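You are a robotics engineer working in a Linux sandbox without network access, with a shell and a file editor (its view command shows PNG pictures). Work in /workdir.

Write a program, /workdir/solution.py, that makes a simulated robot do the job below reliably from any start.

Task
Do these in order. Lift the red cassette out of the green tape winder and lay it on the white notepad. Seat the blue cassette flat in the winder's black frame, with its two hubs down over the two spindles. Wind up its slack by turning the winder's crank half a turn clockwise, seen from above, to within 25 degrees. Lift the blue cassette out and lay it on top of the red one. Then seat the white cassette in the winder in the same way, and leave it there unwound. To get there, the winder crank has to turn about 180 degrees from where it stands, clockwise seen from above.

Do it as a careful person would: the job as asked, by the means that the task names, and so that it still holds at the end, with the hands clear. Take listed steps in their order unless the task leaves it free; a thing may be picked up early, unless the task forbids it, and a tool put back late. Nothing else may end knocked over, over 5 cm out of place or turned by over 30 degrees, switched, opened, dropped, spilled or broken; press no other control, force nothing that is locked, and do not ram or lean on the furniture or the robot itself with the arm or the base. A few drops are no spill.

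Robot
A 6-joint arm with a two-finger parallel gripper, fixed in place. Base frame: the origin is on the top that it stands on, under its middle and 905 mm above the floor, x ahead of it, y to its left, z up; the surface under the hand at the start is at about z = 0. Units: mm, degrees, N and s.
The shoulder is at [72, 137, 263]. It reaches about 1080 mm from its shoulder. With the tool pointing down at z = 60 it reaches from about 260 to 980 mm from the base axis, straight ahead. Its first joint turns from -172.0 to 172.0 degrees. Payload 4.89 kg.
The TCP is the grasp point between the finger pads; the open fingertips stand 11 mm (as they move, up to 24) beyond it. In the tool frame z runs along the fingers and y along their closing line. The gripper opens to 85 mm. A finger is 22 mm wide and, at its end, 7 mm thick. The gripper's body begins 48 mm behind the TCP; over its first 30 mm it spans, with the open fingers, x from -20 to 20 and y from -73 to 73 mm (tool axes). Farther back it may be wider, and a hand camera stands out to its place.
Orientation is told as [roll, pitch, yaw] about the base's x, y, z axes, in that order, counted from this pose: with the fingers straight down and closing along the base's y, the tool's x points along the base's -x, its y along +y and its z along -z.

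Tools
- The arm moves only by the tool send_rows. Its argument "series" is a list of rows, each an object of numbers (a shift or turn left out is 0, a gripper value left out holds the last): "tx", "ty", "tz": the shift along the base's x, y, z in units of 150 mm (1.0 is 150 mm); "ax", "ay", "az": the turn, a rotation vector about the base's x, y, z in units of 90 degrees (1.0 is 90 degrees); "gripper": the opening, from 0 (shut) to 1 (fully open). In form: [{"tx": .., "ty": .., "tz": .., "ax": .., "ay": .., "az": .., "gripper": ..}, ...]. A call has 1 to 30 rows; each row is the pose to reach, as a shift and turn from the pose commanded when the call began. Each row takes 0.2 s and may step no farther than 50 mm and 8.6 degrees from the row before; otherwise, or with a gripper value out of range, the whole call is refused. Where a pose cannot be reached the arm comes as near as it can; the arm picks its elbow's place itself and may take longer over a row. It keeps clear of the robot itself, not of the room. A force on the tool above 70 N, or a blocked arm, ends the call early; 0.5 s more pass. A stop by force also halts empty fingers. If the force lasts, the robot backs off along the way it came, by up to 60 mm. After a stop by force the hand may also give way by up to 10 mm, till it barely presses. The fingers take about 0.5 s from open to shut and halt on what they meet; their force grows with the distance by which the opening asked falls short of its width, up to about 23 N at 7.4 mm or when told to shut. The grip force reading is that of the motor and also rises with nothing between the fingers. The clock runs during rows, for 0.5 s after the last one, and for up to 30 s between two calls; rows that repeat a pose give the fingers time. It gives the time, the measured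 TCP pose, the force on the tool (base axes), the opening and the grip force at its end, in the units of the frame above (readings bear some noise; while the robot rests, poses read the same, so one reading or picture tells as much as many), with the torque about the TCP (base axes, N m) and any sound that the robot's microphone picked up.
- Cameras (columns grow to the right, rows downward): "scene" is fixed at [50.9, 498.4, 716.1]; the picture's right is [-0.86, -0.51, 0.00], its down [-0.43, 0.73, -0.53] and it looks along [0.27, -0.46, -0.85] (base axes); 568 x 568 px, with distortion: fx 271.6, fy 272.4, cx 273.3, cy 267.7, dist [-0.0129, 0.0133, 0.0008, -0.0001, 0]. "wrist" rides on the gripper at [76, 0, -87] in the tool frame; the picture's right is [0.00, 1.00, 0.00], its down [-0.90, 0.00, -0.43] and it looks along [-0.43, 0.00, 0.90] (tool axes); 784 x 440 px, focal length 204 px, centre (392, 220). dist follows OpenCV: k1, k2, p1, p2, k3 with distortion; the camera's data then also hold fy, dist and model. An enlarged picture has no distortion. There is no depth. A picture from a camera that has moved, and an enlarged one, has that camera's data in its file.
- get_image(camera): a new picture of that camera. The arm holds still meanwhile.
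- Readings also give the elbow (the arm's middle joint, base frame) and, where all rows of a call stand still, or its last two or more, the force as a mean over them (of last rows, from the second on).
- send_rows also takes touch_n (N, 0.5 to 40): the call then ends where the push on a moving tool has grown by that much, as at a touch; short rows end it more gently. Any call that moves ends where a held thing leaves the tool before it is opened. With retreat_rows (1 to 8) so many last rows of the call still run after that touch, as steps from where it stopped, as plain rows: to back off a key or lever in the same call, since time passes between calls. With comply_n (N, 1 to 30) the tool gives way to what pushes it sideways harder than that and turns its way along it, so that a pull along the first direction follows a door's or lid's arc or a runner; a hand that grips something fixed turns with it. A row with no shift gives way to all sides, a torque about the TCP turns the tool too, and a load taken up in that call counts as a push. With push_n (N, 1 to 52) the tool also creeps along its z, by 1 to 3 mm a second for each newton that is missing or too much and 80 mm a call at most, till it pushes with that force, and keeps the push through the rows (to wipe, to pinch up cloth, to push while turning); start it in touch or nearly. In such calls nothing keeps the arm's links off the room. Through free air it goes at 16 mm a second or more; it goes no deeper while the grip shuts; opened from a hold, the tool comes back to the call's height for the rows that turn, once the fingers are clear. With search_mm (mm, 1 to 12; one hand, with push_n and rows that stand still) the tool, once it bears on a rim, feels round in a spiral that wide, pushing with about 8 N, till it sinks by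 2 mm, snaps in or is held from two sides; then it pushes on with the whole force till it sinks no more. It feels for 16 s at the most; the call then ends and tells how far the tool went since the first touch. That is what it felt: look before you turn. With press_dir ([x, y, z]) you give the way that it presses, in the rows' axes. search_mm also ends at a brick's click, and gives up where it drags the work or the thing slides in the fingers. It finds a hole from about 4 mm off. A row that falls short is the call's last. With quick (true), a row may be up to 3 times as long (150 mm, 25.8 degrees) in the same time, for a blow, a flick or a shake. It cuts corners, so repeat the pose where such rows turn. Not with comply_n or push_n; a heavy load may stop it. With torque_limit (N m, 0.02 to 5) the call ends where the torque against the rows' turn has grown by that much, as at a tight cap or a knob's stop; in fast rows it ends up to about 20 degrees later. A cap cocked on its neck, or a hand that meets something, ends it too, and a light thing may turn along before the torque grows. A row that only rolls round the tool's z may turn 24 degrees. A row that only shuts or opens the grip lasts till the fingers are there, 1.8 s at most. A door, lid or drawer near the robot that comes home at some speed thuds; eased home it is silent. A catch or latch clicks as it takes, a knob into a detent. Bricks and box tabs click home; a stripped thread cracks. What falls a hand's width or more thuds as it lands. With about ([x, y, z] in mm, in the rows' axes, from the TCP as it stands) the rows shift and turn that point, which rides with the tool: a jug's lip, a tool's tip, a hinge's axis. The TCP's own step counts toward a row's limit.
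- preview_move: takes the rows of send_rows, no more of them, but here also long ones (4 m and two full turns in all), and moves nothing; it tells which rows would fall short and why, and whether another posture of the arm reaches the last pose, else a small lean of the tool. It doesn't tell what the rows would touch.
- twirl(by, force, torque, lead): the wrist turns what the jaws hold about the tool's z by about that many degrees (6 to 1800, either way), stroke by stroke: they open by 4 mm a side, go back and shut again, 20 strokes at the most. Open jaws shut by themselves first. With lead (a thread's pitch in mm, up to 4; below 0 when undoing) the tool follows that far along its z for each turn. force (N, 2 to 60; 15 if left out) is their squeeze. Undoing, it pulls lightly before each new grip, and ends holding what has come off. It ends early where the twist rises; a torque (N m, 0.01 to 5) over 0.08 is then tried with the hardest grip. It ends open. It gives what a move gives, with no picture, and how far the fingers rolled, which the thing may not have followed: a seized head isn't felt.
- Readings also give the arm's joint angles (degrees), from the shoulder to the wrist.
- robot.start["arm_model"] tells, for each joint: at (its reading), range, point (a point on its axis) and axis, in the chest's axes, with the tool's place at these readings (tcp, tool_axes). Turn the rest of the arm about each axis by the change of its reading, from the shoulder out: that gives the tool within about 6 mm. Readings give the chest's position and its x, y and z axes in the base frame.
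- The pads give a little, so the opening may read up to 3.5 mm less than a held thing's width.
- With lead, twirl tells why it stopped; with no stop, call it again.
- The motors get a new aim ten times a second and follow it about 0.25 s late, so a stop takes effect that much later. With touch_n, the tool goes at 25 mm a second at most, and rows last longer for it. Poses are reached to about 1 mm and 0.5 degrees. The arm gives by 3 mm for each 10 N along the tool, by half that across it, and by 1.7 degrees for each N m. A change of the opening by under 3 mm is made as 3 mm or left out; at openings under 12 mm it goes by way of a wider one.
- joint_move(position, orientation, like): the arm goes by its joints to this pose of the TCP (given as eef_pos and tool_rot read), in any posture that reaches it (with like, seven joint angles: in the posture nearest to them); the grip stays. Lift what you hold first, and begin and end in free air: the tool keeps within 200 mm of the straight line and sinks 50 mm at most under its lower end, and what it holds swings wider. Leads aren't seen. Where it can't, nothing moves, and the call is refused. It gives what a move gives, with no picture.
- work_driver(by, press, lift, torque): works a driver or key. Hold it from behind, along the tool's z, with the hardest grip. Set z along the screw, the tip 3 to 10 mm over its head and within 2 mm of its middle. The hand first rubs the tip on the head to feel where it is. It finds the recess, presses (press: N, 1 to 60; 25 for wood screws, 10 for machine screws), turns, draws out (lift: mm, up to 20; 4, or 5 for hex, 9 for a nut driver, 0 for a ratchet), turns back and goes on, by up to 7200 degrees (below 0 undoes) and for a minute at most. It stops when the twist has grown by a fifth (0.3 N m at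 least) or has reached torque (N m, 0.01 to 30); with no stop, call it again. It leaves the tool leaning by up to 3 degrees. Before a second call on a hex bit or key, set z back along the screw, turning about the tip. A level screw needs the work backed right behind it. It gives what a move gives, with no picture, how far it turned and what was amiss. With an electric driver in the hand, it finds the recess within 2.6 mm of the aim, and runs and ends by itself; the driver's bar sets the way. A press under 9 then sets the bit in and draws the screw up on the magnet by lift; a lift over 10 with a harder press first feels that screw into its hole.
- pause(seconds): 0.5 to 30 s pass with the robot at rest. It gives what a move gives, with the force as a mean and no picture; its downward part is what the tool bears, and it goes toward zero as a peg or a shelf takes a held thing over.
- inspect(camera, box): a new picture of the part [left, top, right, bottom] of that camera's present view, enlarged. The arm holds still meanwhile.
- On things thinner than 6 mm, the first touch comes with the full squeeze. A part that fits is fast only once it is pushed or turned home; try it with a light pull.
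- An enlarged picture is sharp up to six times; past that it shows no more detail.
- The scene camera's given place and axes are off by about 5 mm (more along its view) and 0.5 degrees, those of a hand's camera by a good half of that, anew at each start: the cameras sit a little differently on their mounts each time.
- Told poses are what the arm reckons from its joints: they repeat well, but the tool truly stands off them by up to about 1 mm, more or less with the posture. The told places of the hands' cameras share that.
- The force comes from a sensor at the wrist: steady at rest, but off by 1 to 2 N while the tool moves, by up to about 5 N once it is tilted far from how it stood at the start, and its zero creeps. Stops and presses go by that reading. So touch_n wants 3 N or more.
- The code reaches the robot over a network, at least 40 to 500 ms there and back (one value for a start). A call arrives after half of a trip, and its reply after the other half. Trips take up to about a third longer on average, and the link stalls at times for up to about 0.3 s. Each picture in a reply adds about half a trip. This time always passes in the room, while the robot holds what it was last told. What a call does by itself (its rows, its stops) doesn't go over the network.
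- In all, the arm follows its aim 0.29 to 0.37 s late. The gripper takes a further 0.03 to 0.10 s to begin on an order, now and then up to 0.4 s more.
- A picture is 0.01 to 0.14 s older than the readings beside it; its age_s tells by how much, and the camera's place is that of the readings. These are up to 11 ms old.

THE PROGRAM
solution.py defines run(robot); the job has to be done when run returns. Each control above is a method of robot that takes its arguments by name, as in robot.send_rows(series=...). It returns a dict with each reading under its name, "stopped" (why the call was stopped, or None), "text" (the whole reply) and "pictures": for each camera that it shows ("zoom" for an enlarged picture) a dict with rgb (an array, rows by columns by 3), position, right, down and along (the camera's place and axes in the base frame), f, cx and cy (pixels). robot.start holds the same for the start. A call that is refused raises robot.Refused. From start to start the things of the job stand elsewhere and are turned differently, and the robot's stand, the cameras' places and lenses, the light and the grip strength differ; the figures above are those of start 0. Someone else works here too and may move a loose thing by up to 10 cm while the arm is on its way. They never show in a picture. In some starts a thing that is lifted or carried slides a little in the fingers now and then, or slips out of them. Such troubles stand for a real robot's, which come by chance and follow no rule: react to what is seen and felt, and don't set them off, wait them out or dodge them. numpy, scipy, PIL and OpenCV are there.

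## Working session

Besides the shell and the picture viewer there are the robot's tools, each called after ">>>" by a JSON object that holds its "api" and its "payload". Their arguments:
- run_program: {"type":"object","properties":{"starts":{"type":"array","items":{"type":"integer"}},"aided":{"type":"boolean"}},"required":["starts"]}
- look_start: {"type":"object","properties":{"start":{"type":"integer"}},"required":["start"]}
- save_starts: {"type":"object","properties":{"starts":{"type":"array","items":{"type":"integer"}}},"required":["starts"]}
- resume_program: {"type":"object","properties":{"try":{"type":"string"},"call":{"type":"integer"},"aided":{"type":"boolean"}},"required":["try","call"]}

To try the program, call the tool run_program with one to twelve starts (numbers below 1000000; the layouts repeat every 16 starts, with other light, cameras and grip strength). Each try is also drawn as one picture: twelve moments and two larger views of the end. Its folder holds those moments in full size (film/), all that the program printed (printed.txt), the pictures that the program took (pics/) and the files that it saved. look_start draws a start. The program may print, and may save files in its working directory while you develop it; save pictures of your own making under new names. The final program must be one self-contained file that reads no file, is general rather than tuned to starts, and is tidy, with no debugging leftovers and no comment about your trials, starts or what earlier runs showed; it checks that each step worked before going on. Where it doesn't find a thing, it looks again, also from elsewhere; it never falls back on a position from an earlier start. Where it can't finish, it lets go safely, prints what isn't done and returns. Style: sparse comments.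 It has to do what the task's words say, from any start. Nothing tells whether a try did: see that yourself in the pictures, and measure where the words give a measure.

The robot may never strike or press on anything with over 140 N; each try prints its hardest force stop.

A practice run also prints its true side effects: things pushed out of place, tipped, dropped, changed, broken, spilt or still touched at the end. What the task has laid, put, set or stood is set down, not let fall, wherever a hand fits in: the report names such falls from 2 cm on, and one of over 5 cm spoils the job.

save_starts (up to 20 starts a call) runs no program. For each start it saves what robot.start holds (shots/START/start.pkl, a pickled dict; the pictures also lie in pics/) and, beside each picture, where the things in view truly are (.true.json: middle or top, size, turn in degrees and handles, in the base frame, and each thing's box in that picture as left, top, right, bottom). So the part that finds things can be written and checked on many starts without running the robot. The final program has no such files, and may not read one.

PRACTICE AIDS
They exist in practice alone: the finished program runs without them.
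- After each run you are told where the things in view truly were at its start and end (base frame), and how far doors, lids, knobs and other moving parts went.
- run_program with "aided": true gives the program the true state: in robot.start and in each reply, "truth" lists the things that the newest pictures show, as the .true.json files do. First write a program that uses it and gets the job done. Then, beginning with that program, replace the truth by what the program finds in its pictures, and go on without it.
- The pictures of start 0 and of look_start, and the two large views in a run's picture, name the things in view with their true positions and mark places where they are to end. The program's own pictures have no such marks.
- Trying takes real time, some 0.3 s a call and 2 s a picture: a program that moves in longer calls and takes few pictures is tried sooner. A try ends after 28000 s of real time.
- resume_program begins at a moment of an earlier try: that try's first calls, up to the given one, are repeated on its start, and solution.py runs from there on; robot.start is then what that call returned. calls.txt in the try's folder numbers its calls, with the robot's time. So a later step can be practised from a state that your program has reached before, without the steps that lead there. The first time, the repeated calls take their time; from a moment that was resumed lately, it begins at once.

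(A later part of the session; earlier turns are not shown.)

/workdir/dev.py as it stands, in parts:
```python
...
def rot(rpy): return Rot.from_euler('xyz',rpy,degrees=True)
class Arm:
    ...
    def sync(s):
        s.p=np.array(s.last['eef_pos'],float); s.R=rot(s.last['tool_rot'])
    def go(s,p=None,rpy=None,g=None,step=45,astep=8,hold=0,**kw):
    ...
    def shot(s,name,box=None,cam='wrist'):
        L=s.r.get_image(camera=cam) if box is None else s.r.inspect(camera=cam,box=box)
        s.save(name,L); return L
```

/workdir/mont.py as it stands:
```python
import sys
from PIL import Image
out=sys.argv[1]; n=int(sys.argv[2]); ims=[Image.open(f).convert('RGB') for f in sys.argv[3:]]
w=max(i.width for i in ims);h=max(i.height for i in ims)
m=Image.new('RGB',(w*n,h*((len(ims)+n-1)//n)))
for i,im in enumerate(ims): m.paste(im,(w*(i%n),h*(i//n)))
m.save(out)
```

View /tmp/m.png

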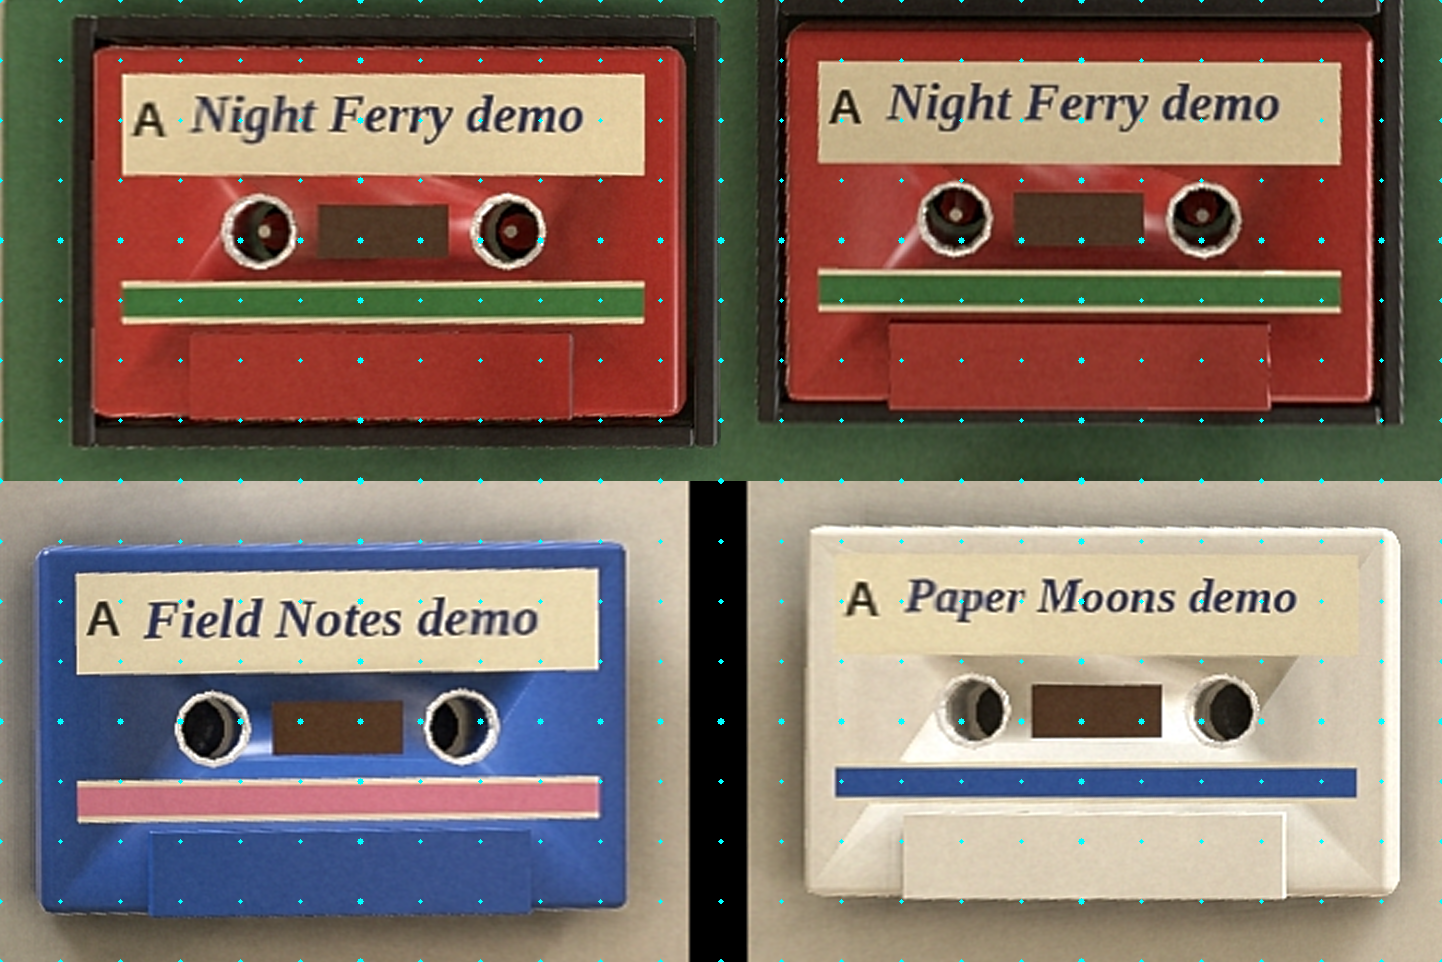

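>>> {"api": "run_program", "payload": {"starts": [0], "aided": true}}

```text
start 0: the program ran to its end; ended at 59 s after 39 calls; force stops 0; side effects: none; picture: runs/003_start0/film.png
truly, at the start (base frame, mm): cassette middle [520.0, -200.0, 45.0], turned 180.0 degrees; notepad middle [335.0, 51.0, 8.0], turned -21.0 degrees; cassette middle [555.0, 32.0, 5.0], turned 39.0 degrees; winder tape well top [520.0, -200.0, 40.0], turned 180.0 degrees; winder crank middle [515.0, -110.0, 47.0], turned to 0.0 degrees (shut 0.0, open 360.0); cassette middle [748.0, 73.0, 5.0], turned 109.0 degrees; tape winder middle [520.0, -150.0, 24.0], turned 180.0 degrees
truly, at the end (base frame, mm): cassette middle [520.0, -200.0, 45.0], turned 180.0 degrees; notepad middle [335.0, 51.0, 8.0], turned -21.0 degrees; cassette middle [555.0, 32.0, 5.0], turned 39.0 degrees; winder tape well top [520.0, -200.0, 40.0], turned 180.0 degrees; winder crank middle [515.0, -110.0, 47.0], turned to 0.0 degrees (shut 0.0, open 360.0); cassette middle [748.0, 73.0, 5.0], turned 109.0 degrees; tape winder middle [520.0, -150.0, 24.0], turned 180.0 degrees; desk lantern middle [897.0, -200.0, 167.0], turned 172.0 degrees; red patch lead middle [694.0, -341.0, 2.0]; furry microphone cover middle [580.0, -349.0, 21.0]
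truly, parts that move: winder crank turns from 0 (shut) to 360 (open) degrees: 0 at the start, 0 to 0 on the way, 0 at the end; mixer mute switch turns from 0 (shut) to 48 (open) degrees: -0 at the start, -0 to -0 on the way, -0 at the end; mixer phones knob turns from 0 (shut) to 270 (open) degrees: 67.5 at the start, 67.5 to 67.5 on the way, 67.5 at the end; mixer echo knob turns from 0 (shut) to 270 (open) degrees: 0 at the start, 0 to 0 on the way, 0 at the end; mixer bass knob turns from 0 (shut) to 270 (open) degrees: 135 at the start, 135 to 135 on the way, 135 at the end; mixer treble knob turns from 0 (shut) to 270 (open) degrees: 135 at the start, 135 to 135 on the way, 135 at the end; mixer looper knob turns from 0 (shut) to 270 (open) degrees: 0 at the start, 0 to 0 on the way, 0 at the end; mixer master knob turns from 0 (shut) to 270 (open) degrees: 0 at the start, 0 to 0 on the way, 0 at the end
.2, 89.9, -13.4]
elbow: [318.1, -53.9, 597.1]
chest position: [-0.1, 0.1, 262.9]
chest axes: [[1.0, 0.0, 0.0], [0.0, 1.0, 0.0], [0.0, 0.0, 1.0]]
go [640.   0.  40.] [0.1 0.  0. ] -> [639.7, -0.1, 39.9] [0.1, 0.0, 0.0] F [0.1, 0.3, -0.7] T [-0.05, 0.01, -0.02] w 34.1 0.0 t 46.2 None []
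go [640.   0.   5.] [0.1 0.  0. ] -> [640.0, -0.1, 22.6] [0.0, 0.0, 0.0] F [0.3, 0.5, 1.2] T [-0.05, 0.07, 0.0] w 34.1 0.0 t 48.2 stopped in row 1: the force on the tool changed by as much as was asked; the commanded pose now lies on the row's line, as far along as the tool got []
clock: 49.6
eef_pos: [640.0, -0.1, 22.6]
tool_rot: [0.1, 0.0, 0.0]
force: [0.2, 0.4, 0.5]
mean force: [0.24, 0.4, 0.5]
torque: [-0.03, 0.04, 0.0]
width: 34.1
finger_force: 0.1
joint angles: [-13.4, 37.7, 0.0, 110.9, 148.6, 89.9, -13.4]
elbow: [313.9, -52.9, 599.0]
chest position: [-0.1, 0.1, 262.9]
chest axes: [[1.0, 0.0, 0.0], [0.0, 1.0, 0.0], [0.0, 0.0, 1.0]]
go [640.   0.  40.] [0. 0. 0.] -> [640.0, -0.2, 39.7] [0.1, 0.0, 0.0] F [0.3, -0.4, -0.3] T [0.06, 0.04, 0.0] w 17.2 0.1 t 51.5 None []
go [640.   0.   5.] [0. 0. 0.] -> [639.6, 0.2, 23.6] [0.0, 0.0, 0.0] F [-0.4, 0.1, 1.3] T [-0.01, -0.06, 0.0] w 17.2 0.1 t 53.4 stopped in row 1: the force on the tool changed by as much as was asked; the commanded pose now lies on the row's line, as far along as the tool got []
clock: 54.7
eef_pos: [639.6, 0.2, 23.7]
tool_rot: [0.1, 0.0, 0.0]
force: [-0.3, -0.1, 1.3]
mean force: [-0.3, 0.07, 1.11]
torque: [0.02, -0.04, 0.0]
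width: 16.7
finger_force: 0.1
joint angles: [-13.4, 37.5, 0.0, 110.9, 148.4, 89.9, -13.3]
elbow: [314.1, -53.1, 600.0]
chest position: [-0.1, 0.1, 262.9]
chest axes: [[1.0, 0.0, 0.0], [0.0, 1.0, 0.0], [0.0, 0.0, 1.0]]
go [640.   0.  40.] [0. 0. 0.] -> [640.0, 0.2, 40.1] [0.1, 0.0, 0.0] F [-0.5, -0.6, -0.8] T [0.08, -0.06, -0.02] w 0.0 18.4 t 56.0 None []
go [640.   0.   5.] [0. 0. 0.] -> [640.0, -0.0, 23.4] [0.1, 0.0, 0.0] F [-0.3, 0.0, 1.8] T [-0.01, 0.0, 0.0] w 0.0 18.4 t 57.9 stopped in row 1: the force on the tool changed by as much as was asked; the commanded pose now lies on the row's line, as far along as the tool got []
clock: 59.3
eef_pos: [640.0, -0.0, 23.4]
tool_rot: [0.1, 0.0, 0.0]
force: [0.0, 0.2, 1.0]
mean force: [-0.11, 0.06, 1.11]
torque: [-0.03, 0.01, 0.0]
width: 0.0
finger_force: 18.3
joint angles: [-13.4, 37.6, 0.0, 110.9, 148.4, 89.9, -13.4]
elbow: [314.0, -53.0, 599.9]
chest position: [-0.1, 0.1, 262.9]
chest axes: [[1.0, 0.0, 0.0], [0.0, 1.0, 0.0], [0.0, 0.0, 1.0]]
```

```bash
cd /workdir; grep '^go' runs/003_start0/printed.txt | cut -c1-170; python3 mont.py /tmp/m.png 2 $(ls runs/003_start0/pics/*.png | grep -v 000_ | head -8)
```

```text
go [ 520. -200.  150.] [0. 0. 0.] -> [519.9, -200.8, 150.1] [0.2, 0.1, 0.0] F [-0.5, 0.5, 0.5] T [-0.08, -0.06, -0.01] w 85.1 0.1 t 2.5 None []
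go [ 440. -200.   90.] [  0. -40.   0.] -> [439.6, -199.6, 90.2] [-0.2, -40.0, 0.2] F [0.2, -1.0, 0.8] T [0.14, 0.13, 0.08] w 85.1 0.1 t 4.6 None []
go [ 520. -200.  120.] [0. 0. 0.] -> [519.7, -199.7, 120.4] [0.1, 0.3, 0.0] F [-0.6, 0.0, -0.4] T [0.0, -0.08, -0.01] w 85.1 0.0 t 7.2 None []
go [ 520. -200.  120.] [0. 0. 0.] -> [519.8, -200.2, 120.0] [0.1, 0.2, 0.0] F [-0.2, 0.1, -0.7] T [-0.03, -0.03, -0.01] w 85.1 0.1 t 8.8 None []
go [ 520. -200.  120.] [0. 0. 0.] -> [519.8, -200.2, 119.9] [0.1, 0.2, 0.0] F [-0.6, -0.2, -0.6] T [0.01, -0.08, -0.01] w 77.2 0.1 t 11.1 None []
go [ 520. -200.  120.] [0. 0. 0.] -> [519.8, -200.1, 119.9] [0.1, 0.2, 0.0] F [-0.3, 0.0, -0.5] T [-0.01, -0.04, -0.01] w 68.0 0.0 t 13.2 None []
go [ 520. -200.  120.] [0. 0. 0.] -> [519.8, -200.1, 119.9] [0.1, 0.2, 0.0] F [-0.3, -0.1, -0.5] T [-0.01, -0.04, -0.01] w 63.1 0.0 t 15.6 None []
go [ 520. -200.  120.] [0. 0. 0.] -> [519.7, -200.1, 119.8] [0.1, 0.2, 0.0] F [-0.3, 0.0, -0.5] T [0.0, -0.04, -0.02] w 51.3 0.0 t 17.9 None []
go [ 520. -200.  120.] [0. 0. 0.] -> [519.7, -200.1, 119.8] [0.1, 0.2, 0.0] F [-0.3, 0.0, -0.2] T [-0.01, -0.04, -0.02] w 34.1 0.0 t 20.3 None []
go [ 520. -200.  120.] [0. 0. 0.] -> [519.7, -200.1, 119.8] [0.1, 0.2, 0.0] F [-0.2, -0.1, -0.5] T [0.0, -0.02, -0.01] w 17.2 0.1 t 22.6 None []
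go [ 520. -200.  120.] [0. 0. 0.] -> [519.7, -200.1, 119.8] [0.1, 0.2, 0.0] F [-0.1, -0.1, -0.5] T [-0.01, -0.01, -0.01] w 0.0 18.5 t 25.0 None []
go [600.   0.  60.] [0. 0. 0.] -> [599.8, 0.1, 59.9] [0.0, 0.1, 0.0] F [0.0, -1.3, 0.3] T [0.17, 0.0, -0.01] w 0.0 17.9 t 27.6 None []
go [640.   0.  40.] [0. 0. 0.] -> [640.2, 0.3, 39.8] [0.3, -0.1, 0.0] F [-0.7, -0.8, 0.3] T [0.11, -0.1, -0.01] w 84.7 0.1 t 29.5 None []
go [640.   0.   5.] [0. 0. 0.] -> [639.7, -0.2, 10.6] [0.1, 0.0, 0.0] F [-0.2, 0.9, 2.1] T [-0.08, 0.03, -0.02] w 85.1 0.7 t 32.0 stopped in row 1: the force on the tool 
go [640.   0.  40.] [0.1 0.  0. ] -> [640.2, 0.0, 39.9] [0.2, 0.0, 0.0] F [-0.3, 0.1, -0.4] T [-0.03, -0.04, 0.0] w 73.3 0.1 t 35.3 None []
go [640.   0.   5.] [0.1 0.  0. ] -> [640.1, 0.1, 14.9] [0.1, 0.0, 0.0] F [-0.7, 0.8, 1.5] T [-0.15, -0.11, 0.0] w 73.3 0.4 t 37.6 stopped in row 1: the force on the tool
go [640.   0.  40.] [0.1 0.  0. ] -> [640.4, -0.0, 39.9] [0.1, 0.0, 0.0] F [0.0, 0.0, -0.5] T [0.0, 0.01, -0.01] w 63.1 0.0 t 40.8 None []
go [640.   0.   5.] [0.1 0.  0. ] -> [640.1, -0.1, 17.7] [0.1, 0.0, 0.0] F [-0.5, 0.7, 2.1] T [-0.03, -0.06, -0.01] w 63.1 0.0 t 43.0 stopped in row 1: the force on the t
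go [640.   0.  40.] [0.1 0.  0. ] -> [639.7, -0.1, 39.9] [0.1, 0.0, 0.0] F [0.1, 0.3, -0.7] T [-0.05, 0.01, -0.02] w 34.1 0.0 t 46.2 None []
go [640.   0.   5.] [0.1 0.  0. ] -> [640.0, -0.1, 22.6] [0.0, 0.0, 0.0] F [0.3, 0.5, 1.2] T [-0.05, 0.07, 0.0] w 34.1 0.0 t 48.2 stopped in row 1: the force on the tool 
go [640.   0.  40.] [0. 0. 0.] -> [640.0, -0.2, 39.7] [0.1, 0.0, 0.0] F [0.3, -0.4, -0.3] T [0.06, 0.04, 0.0] w 17.2 0.1 t 51.5 None []
go [640.   0.   5.] [0. 0. 0.] -> [639.6, 0.2, 23.6] [0.0, 0.0, 0.0] F [-0.4, 0.1, 1.3] T [-0.01, -0.06, 0.0] w 17.2 0.1 t 53.4 stopped in row 1: the force on the tool ch
go [640.   0.  40.] [0. 0. 0.] -> [640.0, 0.2, 40.1] [0.1, 0.0, 0.0] F [-0.5, -0.6, -0.8] T [0.08, -0.06, -0.02] w 0.0 18.4 t 56.0 None []
go [640.   0.   5.] [0. 0. 0.] -> [640.0, -0.0, 23.4] [0.1, 0.0, 0.0] F [-0.3, 0.0, 1.8] T [-0.01, 0.0, 0.0] w 0.0 18.4 t 57.9 stopped in row 1: the force on the tool cha
```

View /tmp/m.png

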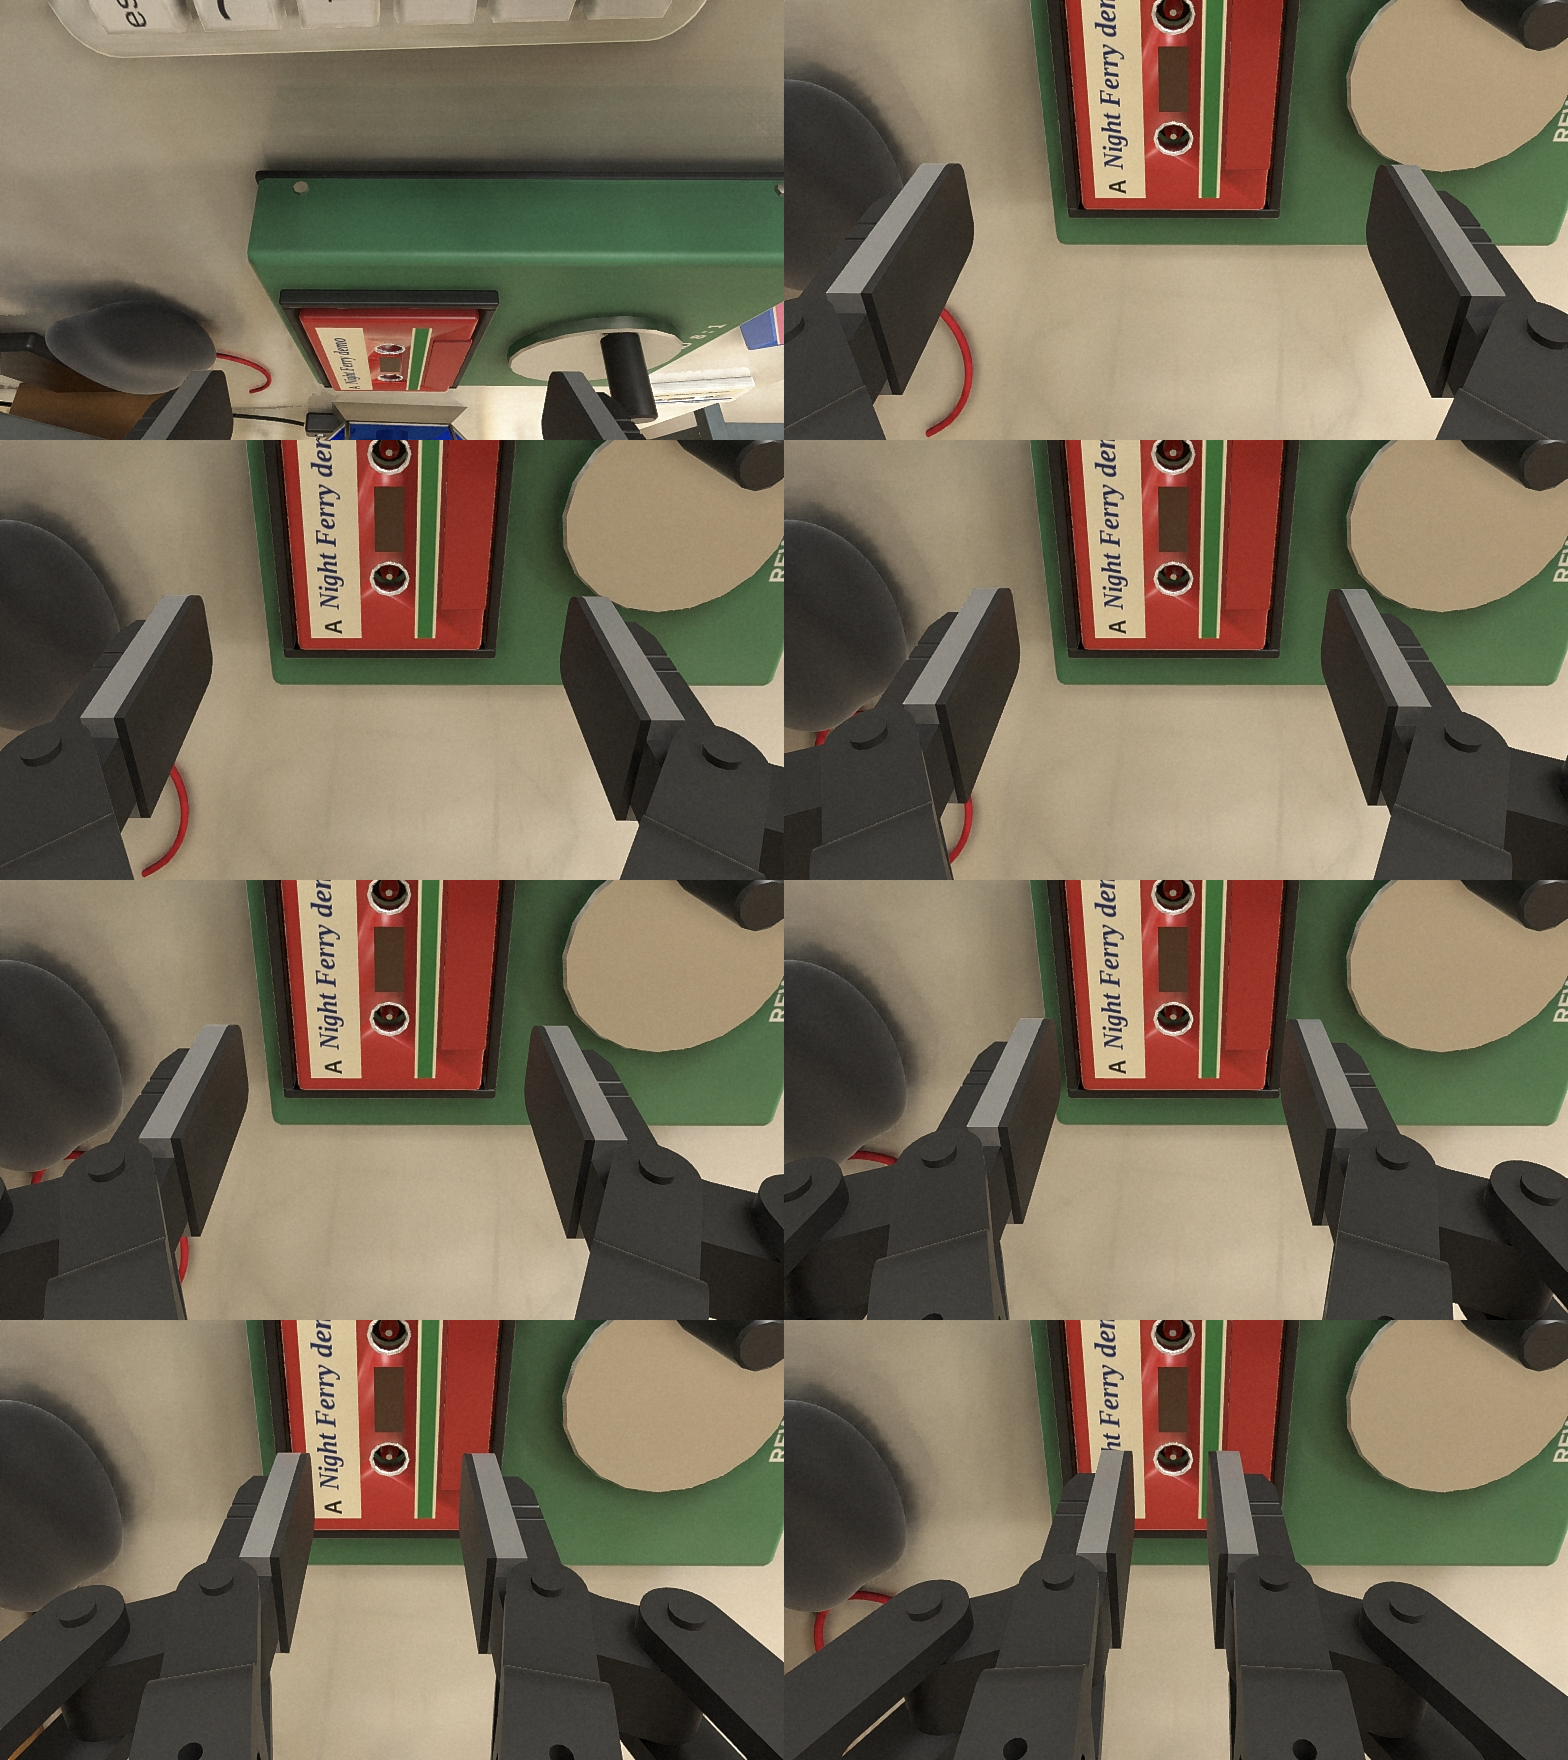

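```bash
cd /workdir; cat > solution.py <<'E'
import sys; sys.path.insert(0,'/workdir')
from dev import *
def run(robot):
    a=Arm(robot)
    a.go([520,-200,150],[0,0,0])
    a.go([492,-110,130],[0,0,0],g=0)
    a.go([492,-110,90],touch_n=4)
    a.go([492,-110,130],[0,0,0])
    a.go([535,-110,130],[0,0,0])
    a.go([535,-110,60],touch_n=4)
    a.go([535,-110,130],[0,0,0])
    a.go([520,-200,110],[0,0,0],g=0.84)
    a.go([520,-200,70],[0,0,0])
    a.shot('a',[242,130,542,330])
    a.go([520,-200,50],touch_n=4)
    z=a.p[2]
    a.go([520,-200,z+3.5],[0,0,0])
    a.go(g=0,hold=2)
    a.shot('b',[242,130,542,330])
    a.go([520,-200,z+30],[0,0,0],step=8)
    a.shot('c',[242,130,542,330])
    a.go([520,-200,130],[0,0,0])
    a.shot('d',[242,130,542,330])
    a.go([335,51,130],[0,0,-21])
    a.shot('e')
    a.go([335,51,50],[0,0,-21])
    a.go([335,51,20],touch_n=4)
    a.go(g=.9,hold=2)
    a.go([335,51,130],[0,0,-21])
    a.shot('f',[242,80,542,280])
    a.go([520,-200,130],[0,0,0])
    a.go([520,-200,100],[0,0,0])
    a.shot('g',[242,100,542,300])
    a.go([520,-200,100],[0,0,90])
    a.shot('h',[242,100,542,300])
    a.go([520,-200,100],[0,0,0])
    a.go([470,-200,90],[0,-30,0])
    a.shot('i',[242,130,542,330])
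E
```

```text
(no output)
```

>>> {"api": "run_program", "payload": {"starts": [0], "aided": true}}

```text
start 0: the program ran to its end; ended at 51 s after 33 calls; force stops 0; side effects: none; picture: runs/004_start0/film.png
truly, at the start (base frame, mm): cassette middle [520.0, -200.0, 45.0], turned 180.0 degrees; notepad middle [335.0, 51.0, 8.0], turned -21.0 degrees; cassette middle [555.0, 32.0, 5.0], turned 39.0 degrees; winder tape well top [520.0, -200.0, 40.0], turned 180.0 degrees; winder crank middle [515.0, -110.0, 47.0], turned to 0.0 degrees (shut 0.0, open 360.0); cassette middle [748.0, 73.0, 5.0], turned 109.0 degrees; tape winder middle [520.0, -150.0, 24.0], turned 180.0 degrees
truly, at the end (base frame, mm): cassette middle [335.0, 52.0, 21.0], turned 159.0 degrees; notepad middle [335.0, 51.0, 8.0], turned -21.0 degrees; cassette middle [555.0, 32.0, 5.0], turned 39.0 degrees; winder tape well top [520.0, -200.0, 40.0], turned 180.0 degrees; winder crank middle [515.0, -110.0, 47.0], turned to -0.0 degrees (shut 0.0, open 360.0); cassette middle [748.0, 73.0, 5.0], turned 109.0 degrees; tape winder middle [520.0, -150.0, 24.0], turned 180.0 degrees; mixer mute switch middle [535.0, -391.0, 146.0], turned to -0.0 degrees (shut 0.0, open 48.0); furry microphone cover middle [580.0, -349.0, 21.0]; mixer phones knob middle [538.0, -430.0, 182.0], turned to 67.5 degrees (shut 0.0, open 270.0); mixer bass knob middle [574.0, -430.0, 182.0], turned to 135.0 degrees (shut 0.0, open 270.0); computer keyboard middle [215.0, -200.0, 13.0], turned 180.0 degrees; mixer looper knob middle [610.0, -430.0, 182.0], turned to 0.0 degrees (shut 0.0, open 270.0); red patch lead middle [694.0, -341.0, 2.0]; wooden block middle [400.0, -470.0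, 34.0], turned 180.0 degrees; mixer mic knob middle [646.0, -430.0, 182.0], turned to 0.0 degrees (shut 0.0, open 270.0)
truly, parts that move: winder crank turns from 0 (shut) to 360 (open) degrees: 0 at the start, 0 to 0 on the way, -0 at the end; mixer mute switch turns from 0 (shut) to 48 (open) degrees: -0 at the start, -0 to -0 on the way, -0 at the end; mixer phones knob turns from 0 (shut) to 270 (open) degrees: 67.5 at the start, 67.5 to 67.5 on the way, 67.5 at the end; mixer echo knob turns from 0 (shut) to 270 (open) degrees: 0 at the start, 0 to 0 on the way, 0 at the end; mixer bass knob turns from 0 (shut) to 270 (open) degrees: 135 at the start, 135 to 135 on the way, 135 at the end; mixer treble knob turns from 0 (shut) to 270 (open) degrees: 135 at the start, 135 to 135 on the way, 135 at the end; mixer looper knob turns from 0 (shut) to 270 (open) degrees: 0 at the start, 0 to 0 on the way, 0 at the end; mixer master knob turns from 0 (shut) to 270 (open) degrees: 0 at the start, 0 to 0 on the way, 0 at the end
 0.0] w 71.5 0.1 t 15.8 None []
go [ 520. -200.   70.] [0. 0. 0.] -> [519.7, -199.5, 69.9] [0.3, 0.1, 0.1] F [0.2, -0.8, 0.4] T [0.09, 0.03, 0.0] w 71.5 0.1 t 17.0 None []
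go [ 520. -200.   50.] [0. 0. 0.] -> [520.0, -200.7, 62.9] [0.1, 0.0, 0.0] F [0.1, -1.2, 1.3] T [0.07, 0.0, -0.01] w 66.0 0.1 t 19.2 stopped in row 1: the force on the tool changed by as much as was asked; the commanded pose now lies on the row's line, as far along as the tool got []
go [ 520.  -200.    66.4] [0. 0. 0.] -> [520.1, -199.3, 64.6] [0.1, 0.0, 0.0] F [-0.3, -0.5, 0.0] T [0.05, -0.03, -0.01] w 71.9 0.0 t 20.4 None []
go [ 520.  -200.    66.4] [0. 0. 0.] -> [520.0, -199.3, 65.0] [0.2, 0.0, 0.0] F [-0.4, -0.3, -0.1] T [0.04, -0.04, 0.0] w 62.7 22.2 t 22.2 None []
go [ 520.  -200.    92.9] [0. 0. 0.] -> [520.3, -199.5, 91.3] [0.2, 0.0, 0.0] F [-0.1, 0.6, -0.6] T [-0.09, -0.01, -0.01] w 62.7 22.4 t 24.6 None []
go [ 520. -200.  130.] [0. 0. 0.] -> [519.5, -199.0, 127.5] [0.2, 0.1, 0.0] F [-0.6, -0.7, -1.0] T [0.09, -0.07, -0.01] w 62.7 22.8 t 26.3 None []
go [335.  51. 130.] [  0.   0. -21.] -> [334.6, 51.1, 128.1] [0.2, 0.0, -21.0] F [0.3, -0.3, -1.1] T [0.04, 0.04, 0.0] w 62.7 22.4 t 29.3 None []
go [335.  51.  50.] [  0.   0. -21.] -> [334.5, 51.5, 48.1] [0.2, 0.0, -21.0] F [0.4, -0.6, 0.2] T [0.07, 0.05, 0.0] w 62.7 23.3 t 31.2 None []
go [335.  51.  20.] [  0.   0. -21.] -> [334.8, 51.8, 45.0] [0.2, 0.0, -20.9] F [0.1, -0.1, 0.5] T [0.02, 0.02, 0.0] w 62.7 23.0 t 32.4 None []
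go [335.  51.  20.] [  0.   0. -21.] -> [334.7, 51.8, 44.9] [0.2, 0.0, -20.9] F [0.2, 0.0, 0.8] T [-0.01, 0.04, 0.0] w 76.8 0.1 t 34.2 None []
go [335.  51. 130.] [  0.   0. -21.] -> [334.5, 51.8, 154.5] [0.3, 0.0, -20.9] F [0.2, -0.5, -0.2] T [0.06, 0.03, -0.02] w 76.8 0.1 t 35.8 None []
go [ 520. -200.  130.] [0. 0. 0.] -> [520.0, -200.1, 154.4] [0.1, 0.1, 0.0] F [-0.8, -0.1, -0.4] T [-0.02, -0.1, 0.0] w 76.8 0.1 t 39.0 None []
go [ 520. -200.  100.] [0. 0. 0.] -> [519.7, -199.0, 124.0] [0.1, 0.1, 0.0] F [-0.1, 0.3, 0.4] T [-0.06, -0.02, 0.0] w 76.8 0.1 t 40.2 None []
go [ 520. -200.  100.] [ 0.  0. 90.] -> [519.8, -199.0, 123.9] [0.3, 0.0, 90.0] F [-0.3, -0.2, 1.2] T [0.01, -0.05, 0.0] w 76.8 0.1 t 44.1 None []
go [ 520. -200.  100.] [0. 0. 0.] -> [519.8, -199.1, 124.2] [0.2, 0.1, 0.1] F [-0.4, 0.1, 0.3] T [-0.02, -0.05, 0.0] w 76.8 0.0 t 48.1 None []
go [ 470. -200.   90.] [  0. -30.   0.] -> [470.0, -199.0, 114.8] [-0.3, -29.9, 0.4] F [-0.1, -0.5, 0.1] T [0.09, 0.03, 0.04] w 76.8 0.0 t 49.9 None []
```

```bash
cd /workdir; d=$(ls -d runs/* | tail -1); grep '^go' $d/printed.txt | cut -c1-170; python3 mont.py /tmp/m.png 2 $(ls $d/pics/*.png | grep -v 000_ | tail -8)
```

```text
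go [ 520. -200.  150.] [0. 0. 0.] -> [520.2, -200.3, 150.6] [0.2, 0.1, 0.0] F [-0.6, 0.4, 0.7] T [-0.08, -0.08, -0.01] w 85.1 0.1 t 2.5 None []
go [ 492. -110.  130.] [0. 0. 0.] -> [491.5, -109.8, 129.4] [-0.2, 0.0, 0.0] F [-0.5, -0.4, -0.1] T [0.07, -0.08, -0.01] w 0.0 18.4 t 4.1 None []
go [ 492. -110.   90.] [0. 0. 0.] -> [492.2, -110.3, 102.3] [-0.1, 0.0, 0.0] F [0.1, -1.1, 0.9] T [0.14, 0.01, 0.01] w 0.0 12.8 t 6.5 stopped in row 1: the force on the t
go [ 492. -110.  130.] [0. 0. 0.] -> [491.0, -109.4, 129.7] [-0.1, 0.0, 0.0] F [-0.4, 0.3, -1.0] T [-0.03, -0.07, -0.01] w 0.0 18.9 t 7.8 None []
go [ 535. -110.  130.] [0. 0. 0.] -> [534.4, -109.4, 130.2] [-0.1, 0.2, 0.1] F [0.0, -0.4, 0.3] T [0.04, -0.01, 0.0] w 0.0 18.6 t 9.0 None []
go [ 535. -110.   60.] [0. 0. 0.] -> [534.6, -109.7, 70.3] [-0.1, 0.0, 0.0] F [-0.1, 0.1, 1.1] T [-0.03, -0.03, 0.0] w 0.0 13.5 t 12.8 stopped in row 2: the force on the 
go [ 535. -110.  130.] [0. 0. 0.] -> [535.1, -110.2, 129.7] [0.2, 0.0, 0.0] F [0.5, 0.0, -0.7] T [-0.01, 0.07, -0.01] w 0.0 18.6 t 14.2 None []
go [ 520. -200.  110.] [0. 0. 0.] -> [519.5, -200.2, 109.9] [0.5, 0.1, 0.0] F [-0.1, 0.1, 0.1] T [-0.03, 0.01, 0.0] w 71.5 0.1 t 15.8 None []
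go [ 520. -200.   70.] [0. 0. 0.] -> [519.7, -199.5, 69.9] [0.3, 0.1, 0.1] F [0.2, -0.8, 0.4] T [0.09, 0.03, 0.0] w 71.5 0.1 t 17.0 None []
go [ 520. -200.   50.] [0. 0. 0.] -> [520.0, -200.7, 62.9] [0.1, 0.0, 0.0] F [0.1, -1.2, 1.3] T [0.07, 0.0, -0.01] w 66.0 0.1 t 19.2 stopped in row 1: the force on the to
go [ 520.  -200.    66.4] [0. 0. 0.] -> [520.1, -199.3, 64.6] [0.1, 0.0, 0.0] F [-0.3, -0.5, 0.0] T [0.05, -0.03, -0.01] w 71.9 0.0 t 20.4 None []
go [ 520.  -200.    66.4] [0. 0. 0.] -> [520.0, -199.3, 65.0] [0.2, 0.0, 0.0] F [-0.4, -0.3, -0.1] T [0.04, -0.04, 0.0] w 62.7 22.2 t 22.2 None []
go [ 520.  -200.    92.9] [0. 0. 0.] -> [520.3, -199.5, 91.3] [0.2, 0.0, 0.0] F [-0.1, 0.6, -0.6] T [-0.09, -0.01, -0.01] w 62.7 22.4 t 24.6 None []
go [ 520. -200.  130.] [0. 0. 0.] -> [519.5, -199.0, 127.5] [0.2, 0.1, 0.0] F [-0.6, -0.7, -1.0] T [0.09, -0.07, -0.01] w 62.7 22.8 t 26.3 None []
go [335.  51. 130.] [  0.   0. -21.] -> [334.6, 51.1, 128.1] [0.2, 0.0, -21.0] F [0.3, -0.3, -1.1] T [0.04, 0.04, 0.0] w 62.7 22.4 t 29.3 None []
go [335.  51.  50.] [  0.   0. -21.] -> [334.5, 51.5, 48.1] [0.2, 0.0, -21.0] F [0.4, -0.6, 0.2] T [0.07, 0.05, 0.0] w 62.7 23.3 t 31.2 None []
go [335.  51.  20.] [  0.   0. -21.] -> [334.8, 51.8, 45.0] [0.2, 0.0, -20.9] F [0.1, -0.1, 0.5] T [0.02, 0.02, 0.0] w 62.7 23.0 t 32.4 None []
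go [335.  51.  20.] [  0.   0. -21.] -> [334.7, 51.8, 44.9] [0.2, 0.0, -20.9] F [0.2, 0.0, 0.8] T [-0.01, 0.04, 0.0] w 76.8 0.1 t 34.2 None []
go [335.  51. 130.] [  0.   0. -21.] -> [334.5, 51.8, 154.5] [0.3, 0.0, -20.9] F [0.2, -0.5, -0.2] T [0.06, 0.03, -0.02] w 76.8 0.1 t 35.8 None []
go [ 520. -200.  130.] [0. 0. 0.] -> [520.0, -200.1, 154.4] [0.1, 0.1, 0.0] F [-0.8, -0.1, -0.4] T [-0.02, -0.1, 0.0] w 76.8 0.1 t 39.0 None []
go [ 520. -200.  100.] [0. 0. 0.] -> [519.7, -199.0, 124.0] [0.1, 0.1, 0.0] F [-0.1, 0.3, 0.4] T [-0.06, -0.02, 0.0] w 76.8 0.1 t 40.2 None []
go [ 520. -200.  100.] [ 0.  0. 90.] -> [519.8, -199.0, 123.9] [0.3, 0.0, 90.0] F [-0.3, -0.2, 1.2] T [0.01, -0.05, 0.0] w 76.8 0.1 t 44.1 None []
go [ 520. -200.  100.] [0. 0. 0.] -> [519.8, -199.1, 124.2] [0.2, 0.1, 0.1] F [-0.4, 0.1, 0.3] T [-0.02, -0.05, 0.0] w 76.8 0.0 t 48.1 None []
go [ 470. -200.   90.] [  0. -30.   0.] -> [470.0, -199.0, 114.8] [-0.3, -29.9, 0.4] F [-0.1, -0.5, 0.1] T [0.09, 0.03, 0.04] w 76.8 0.0 t 49.9 None []
```

View /tmp/m.png

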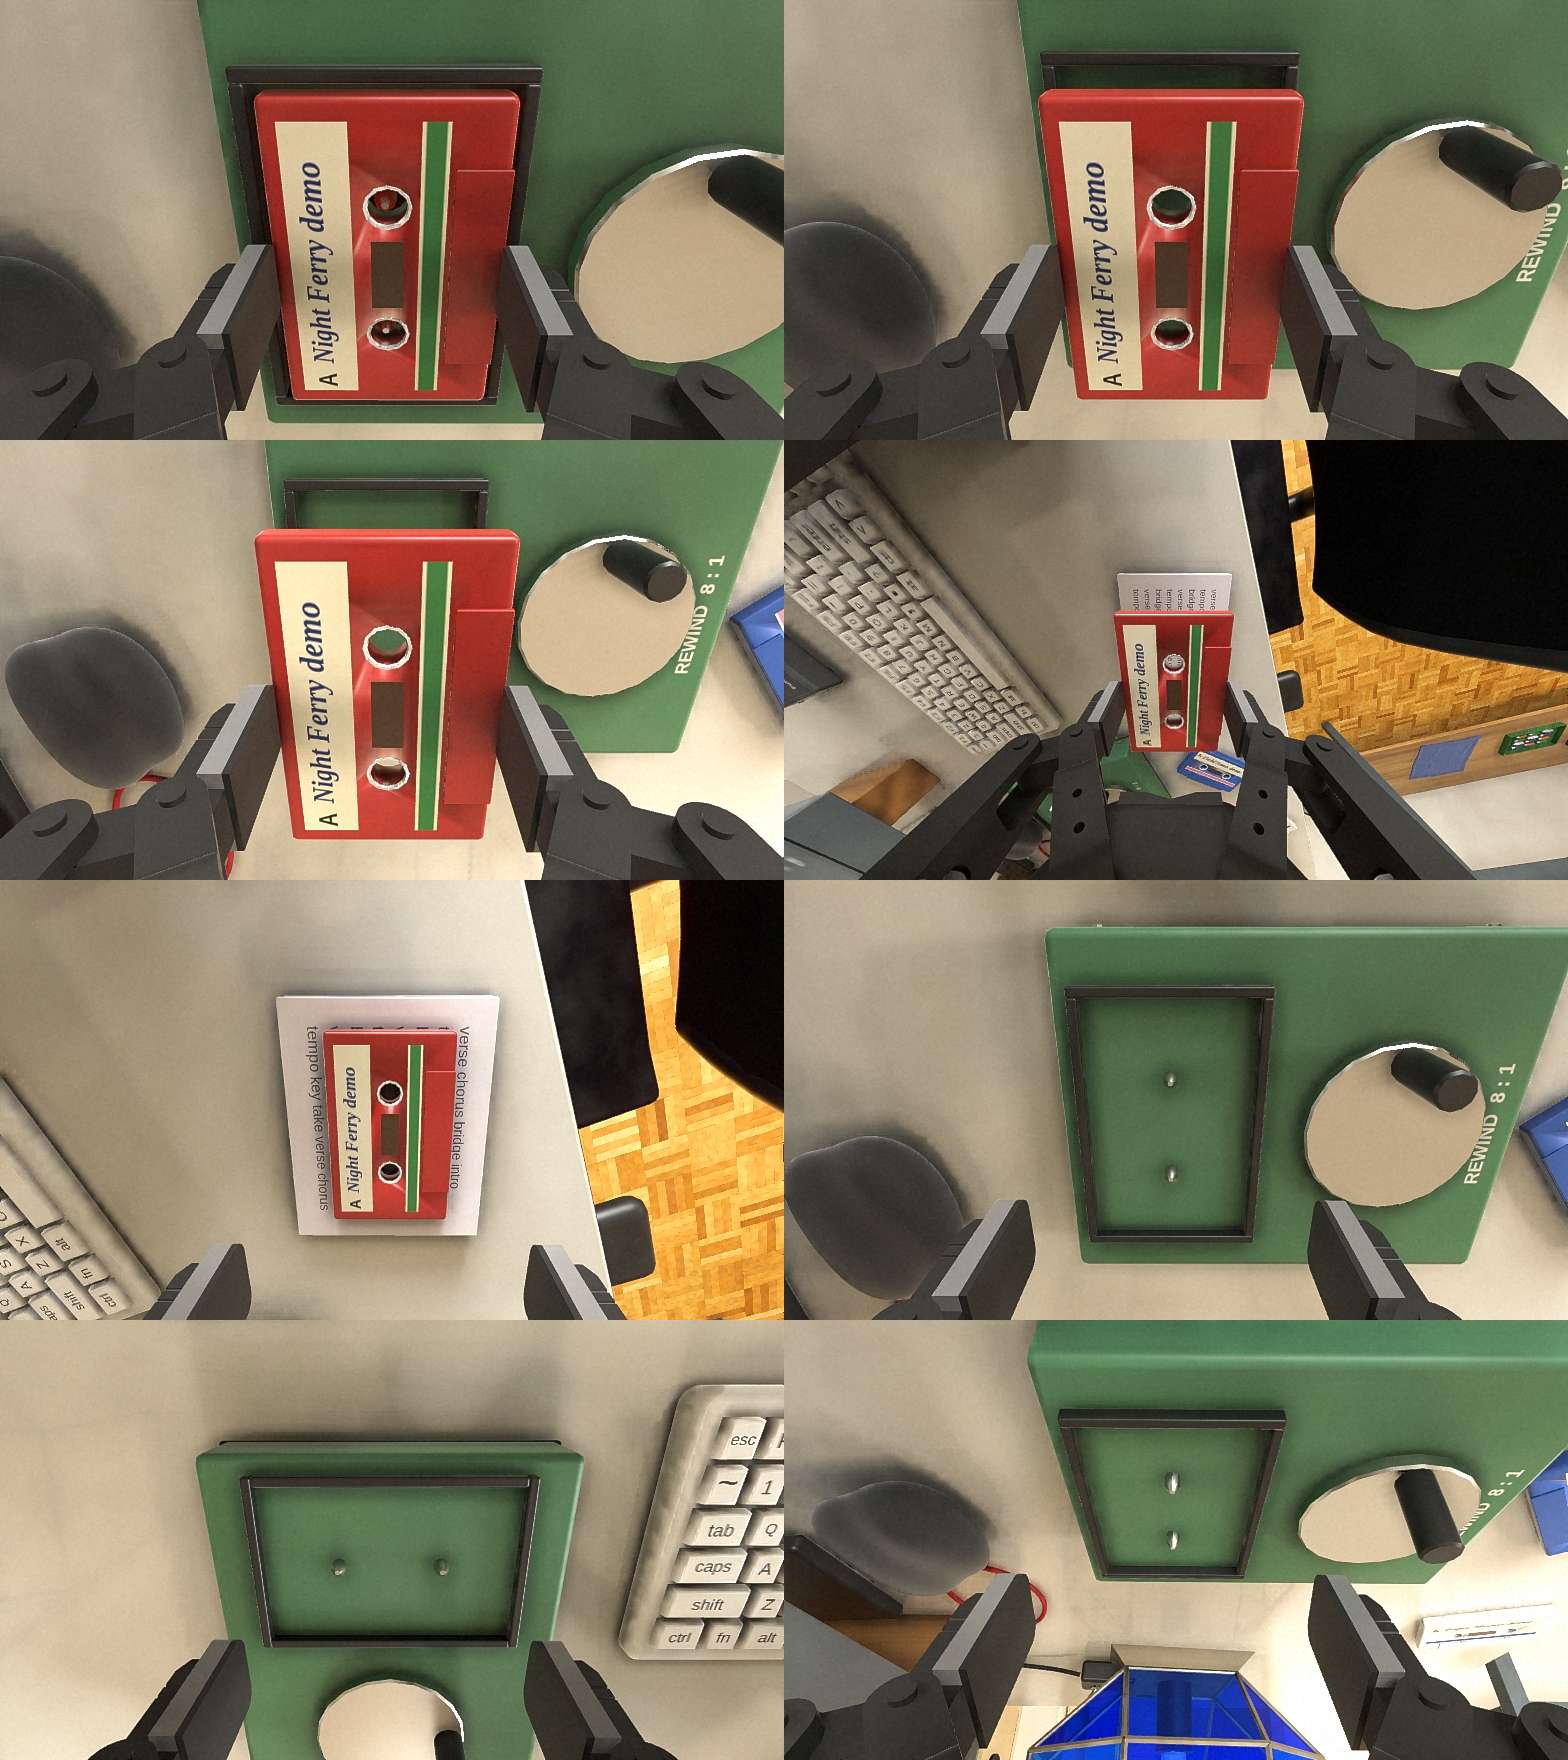

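```bash
cd /workdir; cat runs/004_start0/calls.txt | tail -15; cat > solution.py <<'E'
import sys; sys.path.insert(0,'/workdir')
from dev import *
def run(robot):
    a=Arm(robot)
    a.g=0
    L=a.go(a.p-[0,0,28],touch_n=4); print(L['text'])
    L=robot.pause(seconds=0.5); a.last=L; 
    L=a.go(a.p+[0,0,100]); a.sync()
    def pv(p,rpy):
        d=np.array(p)-a.p; rv=(rot(rpy)*a.R.inv()).as_rotvec(degrees=True)
        L=robot.preview_move(series=[dict(tx=d[0]/150,ty=d[1]/150,tz=0,ax=rv[0]/90,ay=rv[1]/90,az=rv[2]/90),dict(tx=d[0]/150,ty=d[1]/150,tz=d[2]/150,ax=rv[0]/90,ay=rv[1]/90,az=rv[2]/90)])
        print(p,rpy,L['text'].replace('\n',' | ')); return L
    L=pv([335,51,40],[0,0,-21]); print(L)
    for x in (300,260,230,208):
        for yaw in (0,-90,-170,90):
            pv([x,9,40],[0,0,yaw])
E
```

```text
19 29.3 s send_rows
20 29.6 s get_image
21 31.2 s send_rows
22 32.4 s send_rows
23 34.2 s send_rows
24 35.8 s send_rows
25 36.2 s inspect
26 39.0 s send_rows
27 40.2 s send_rows
28 40.5 s inspect
29 44.1 s send_rows
30 44.5 s inspect
31 48.1 s send_rows
32 49.9 s send_rows
33 50.3 s inspect
```

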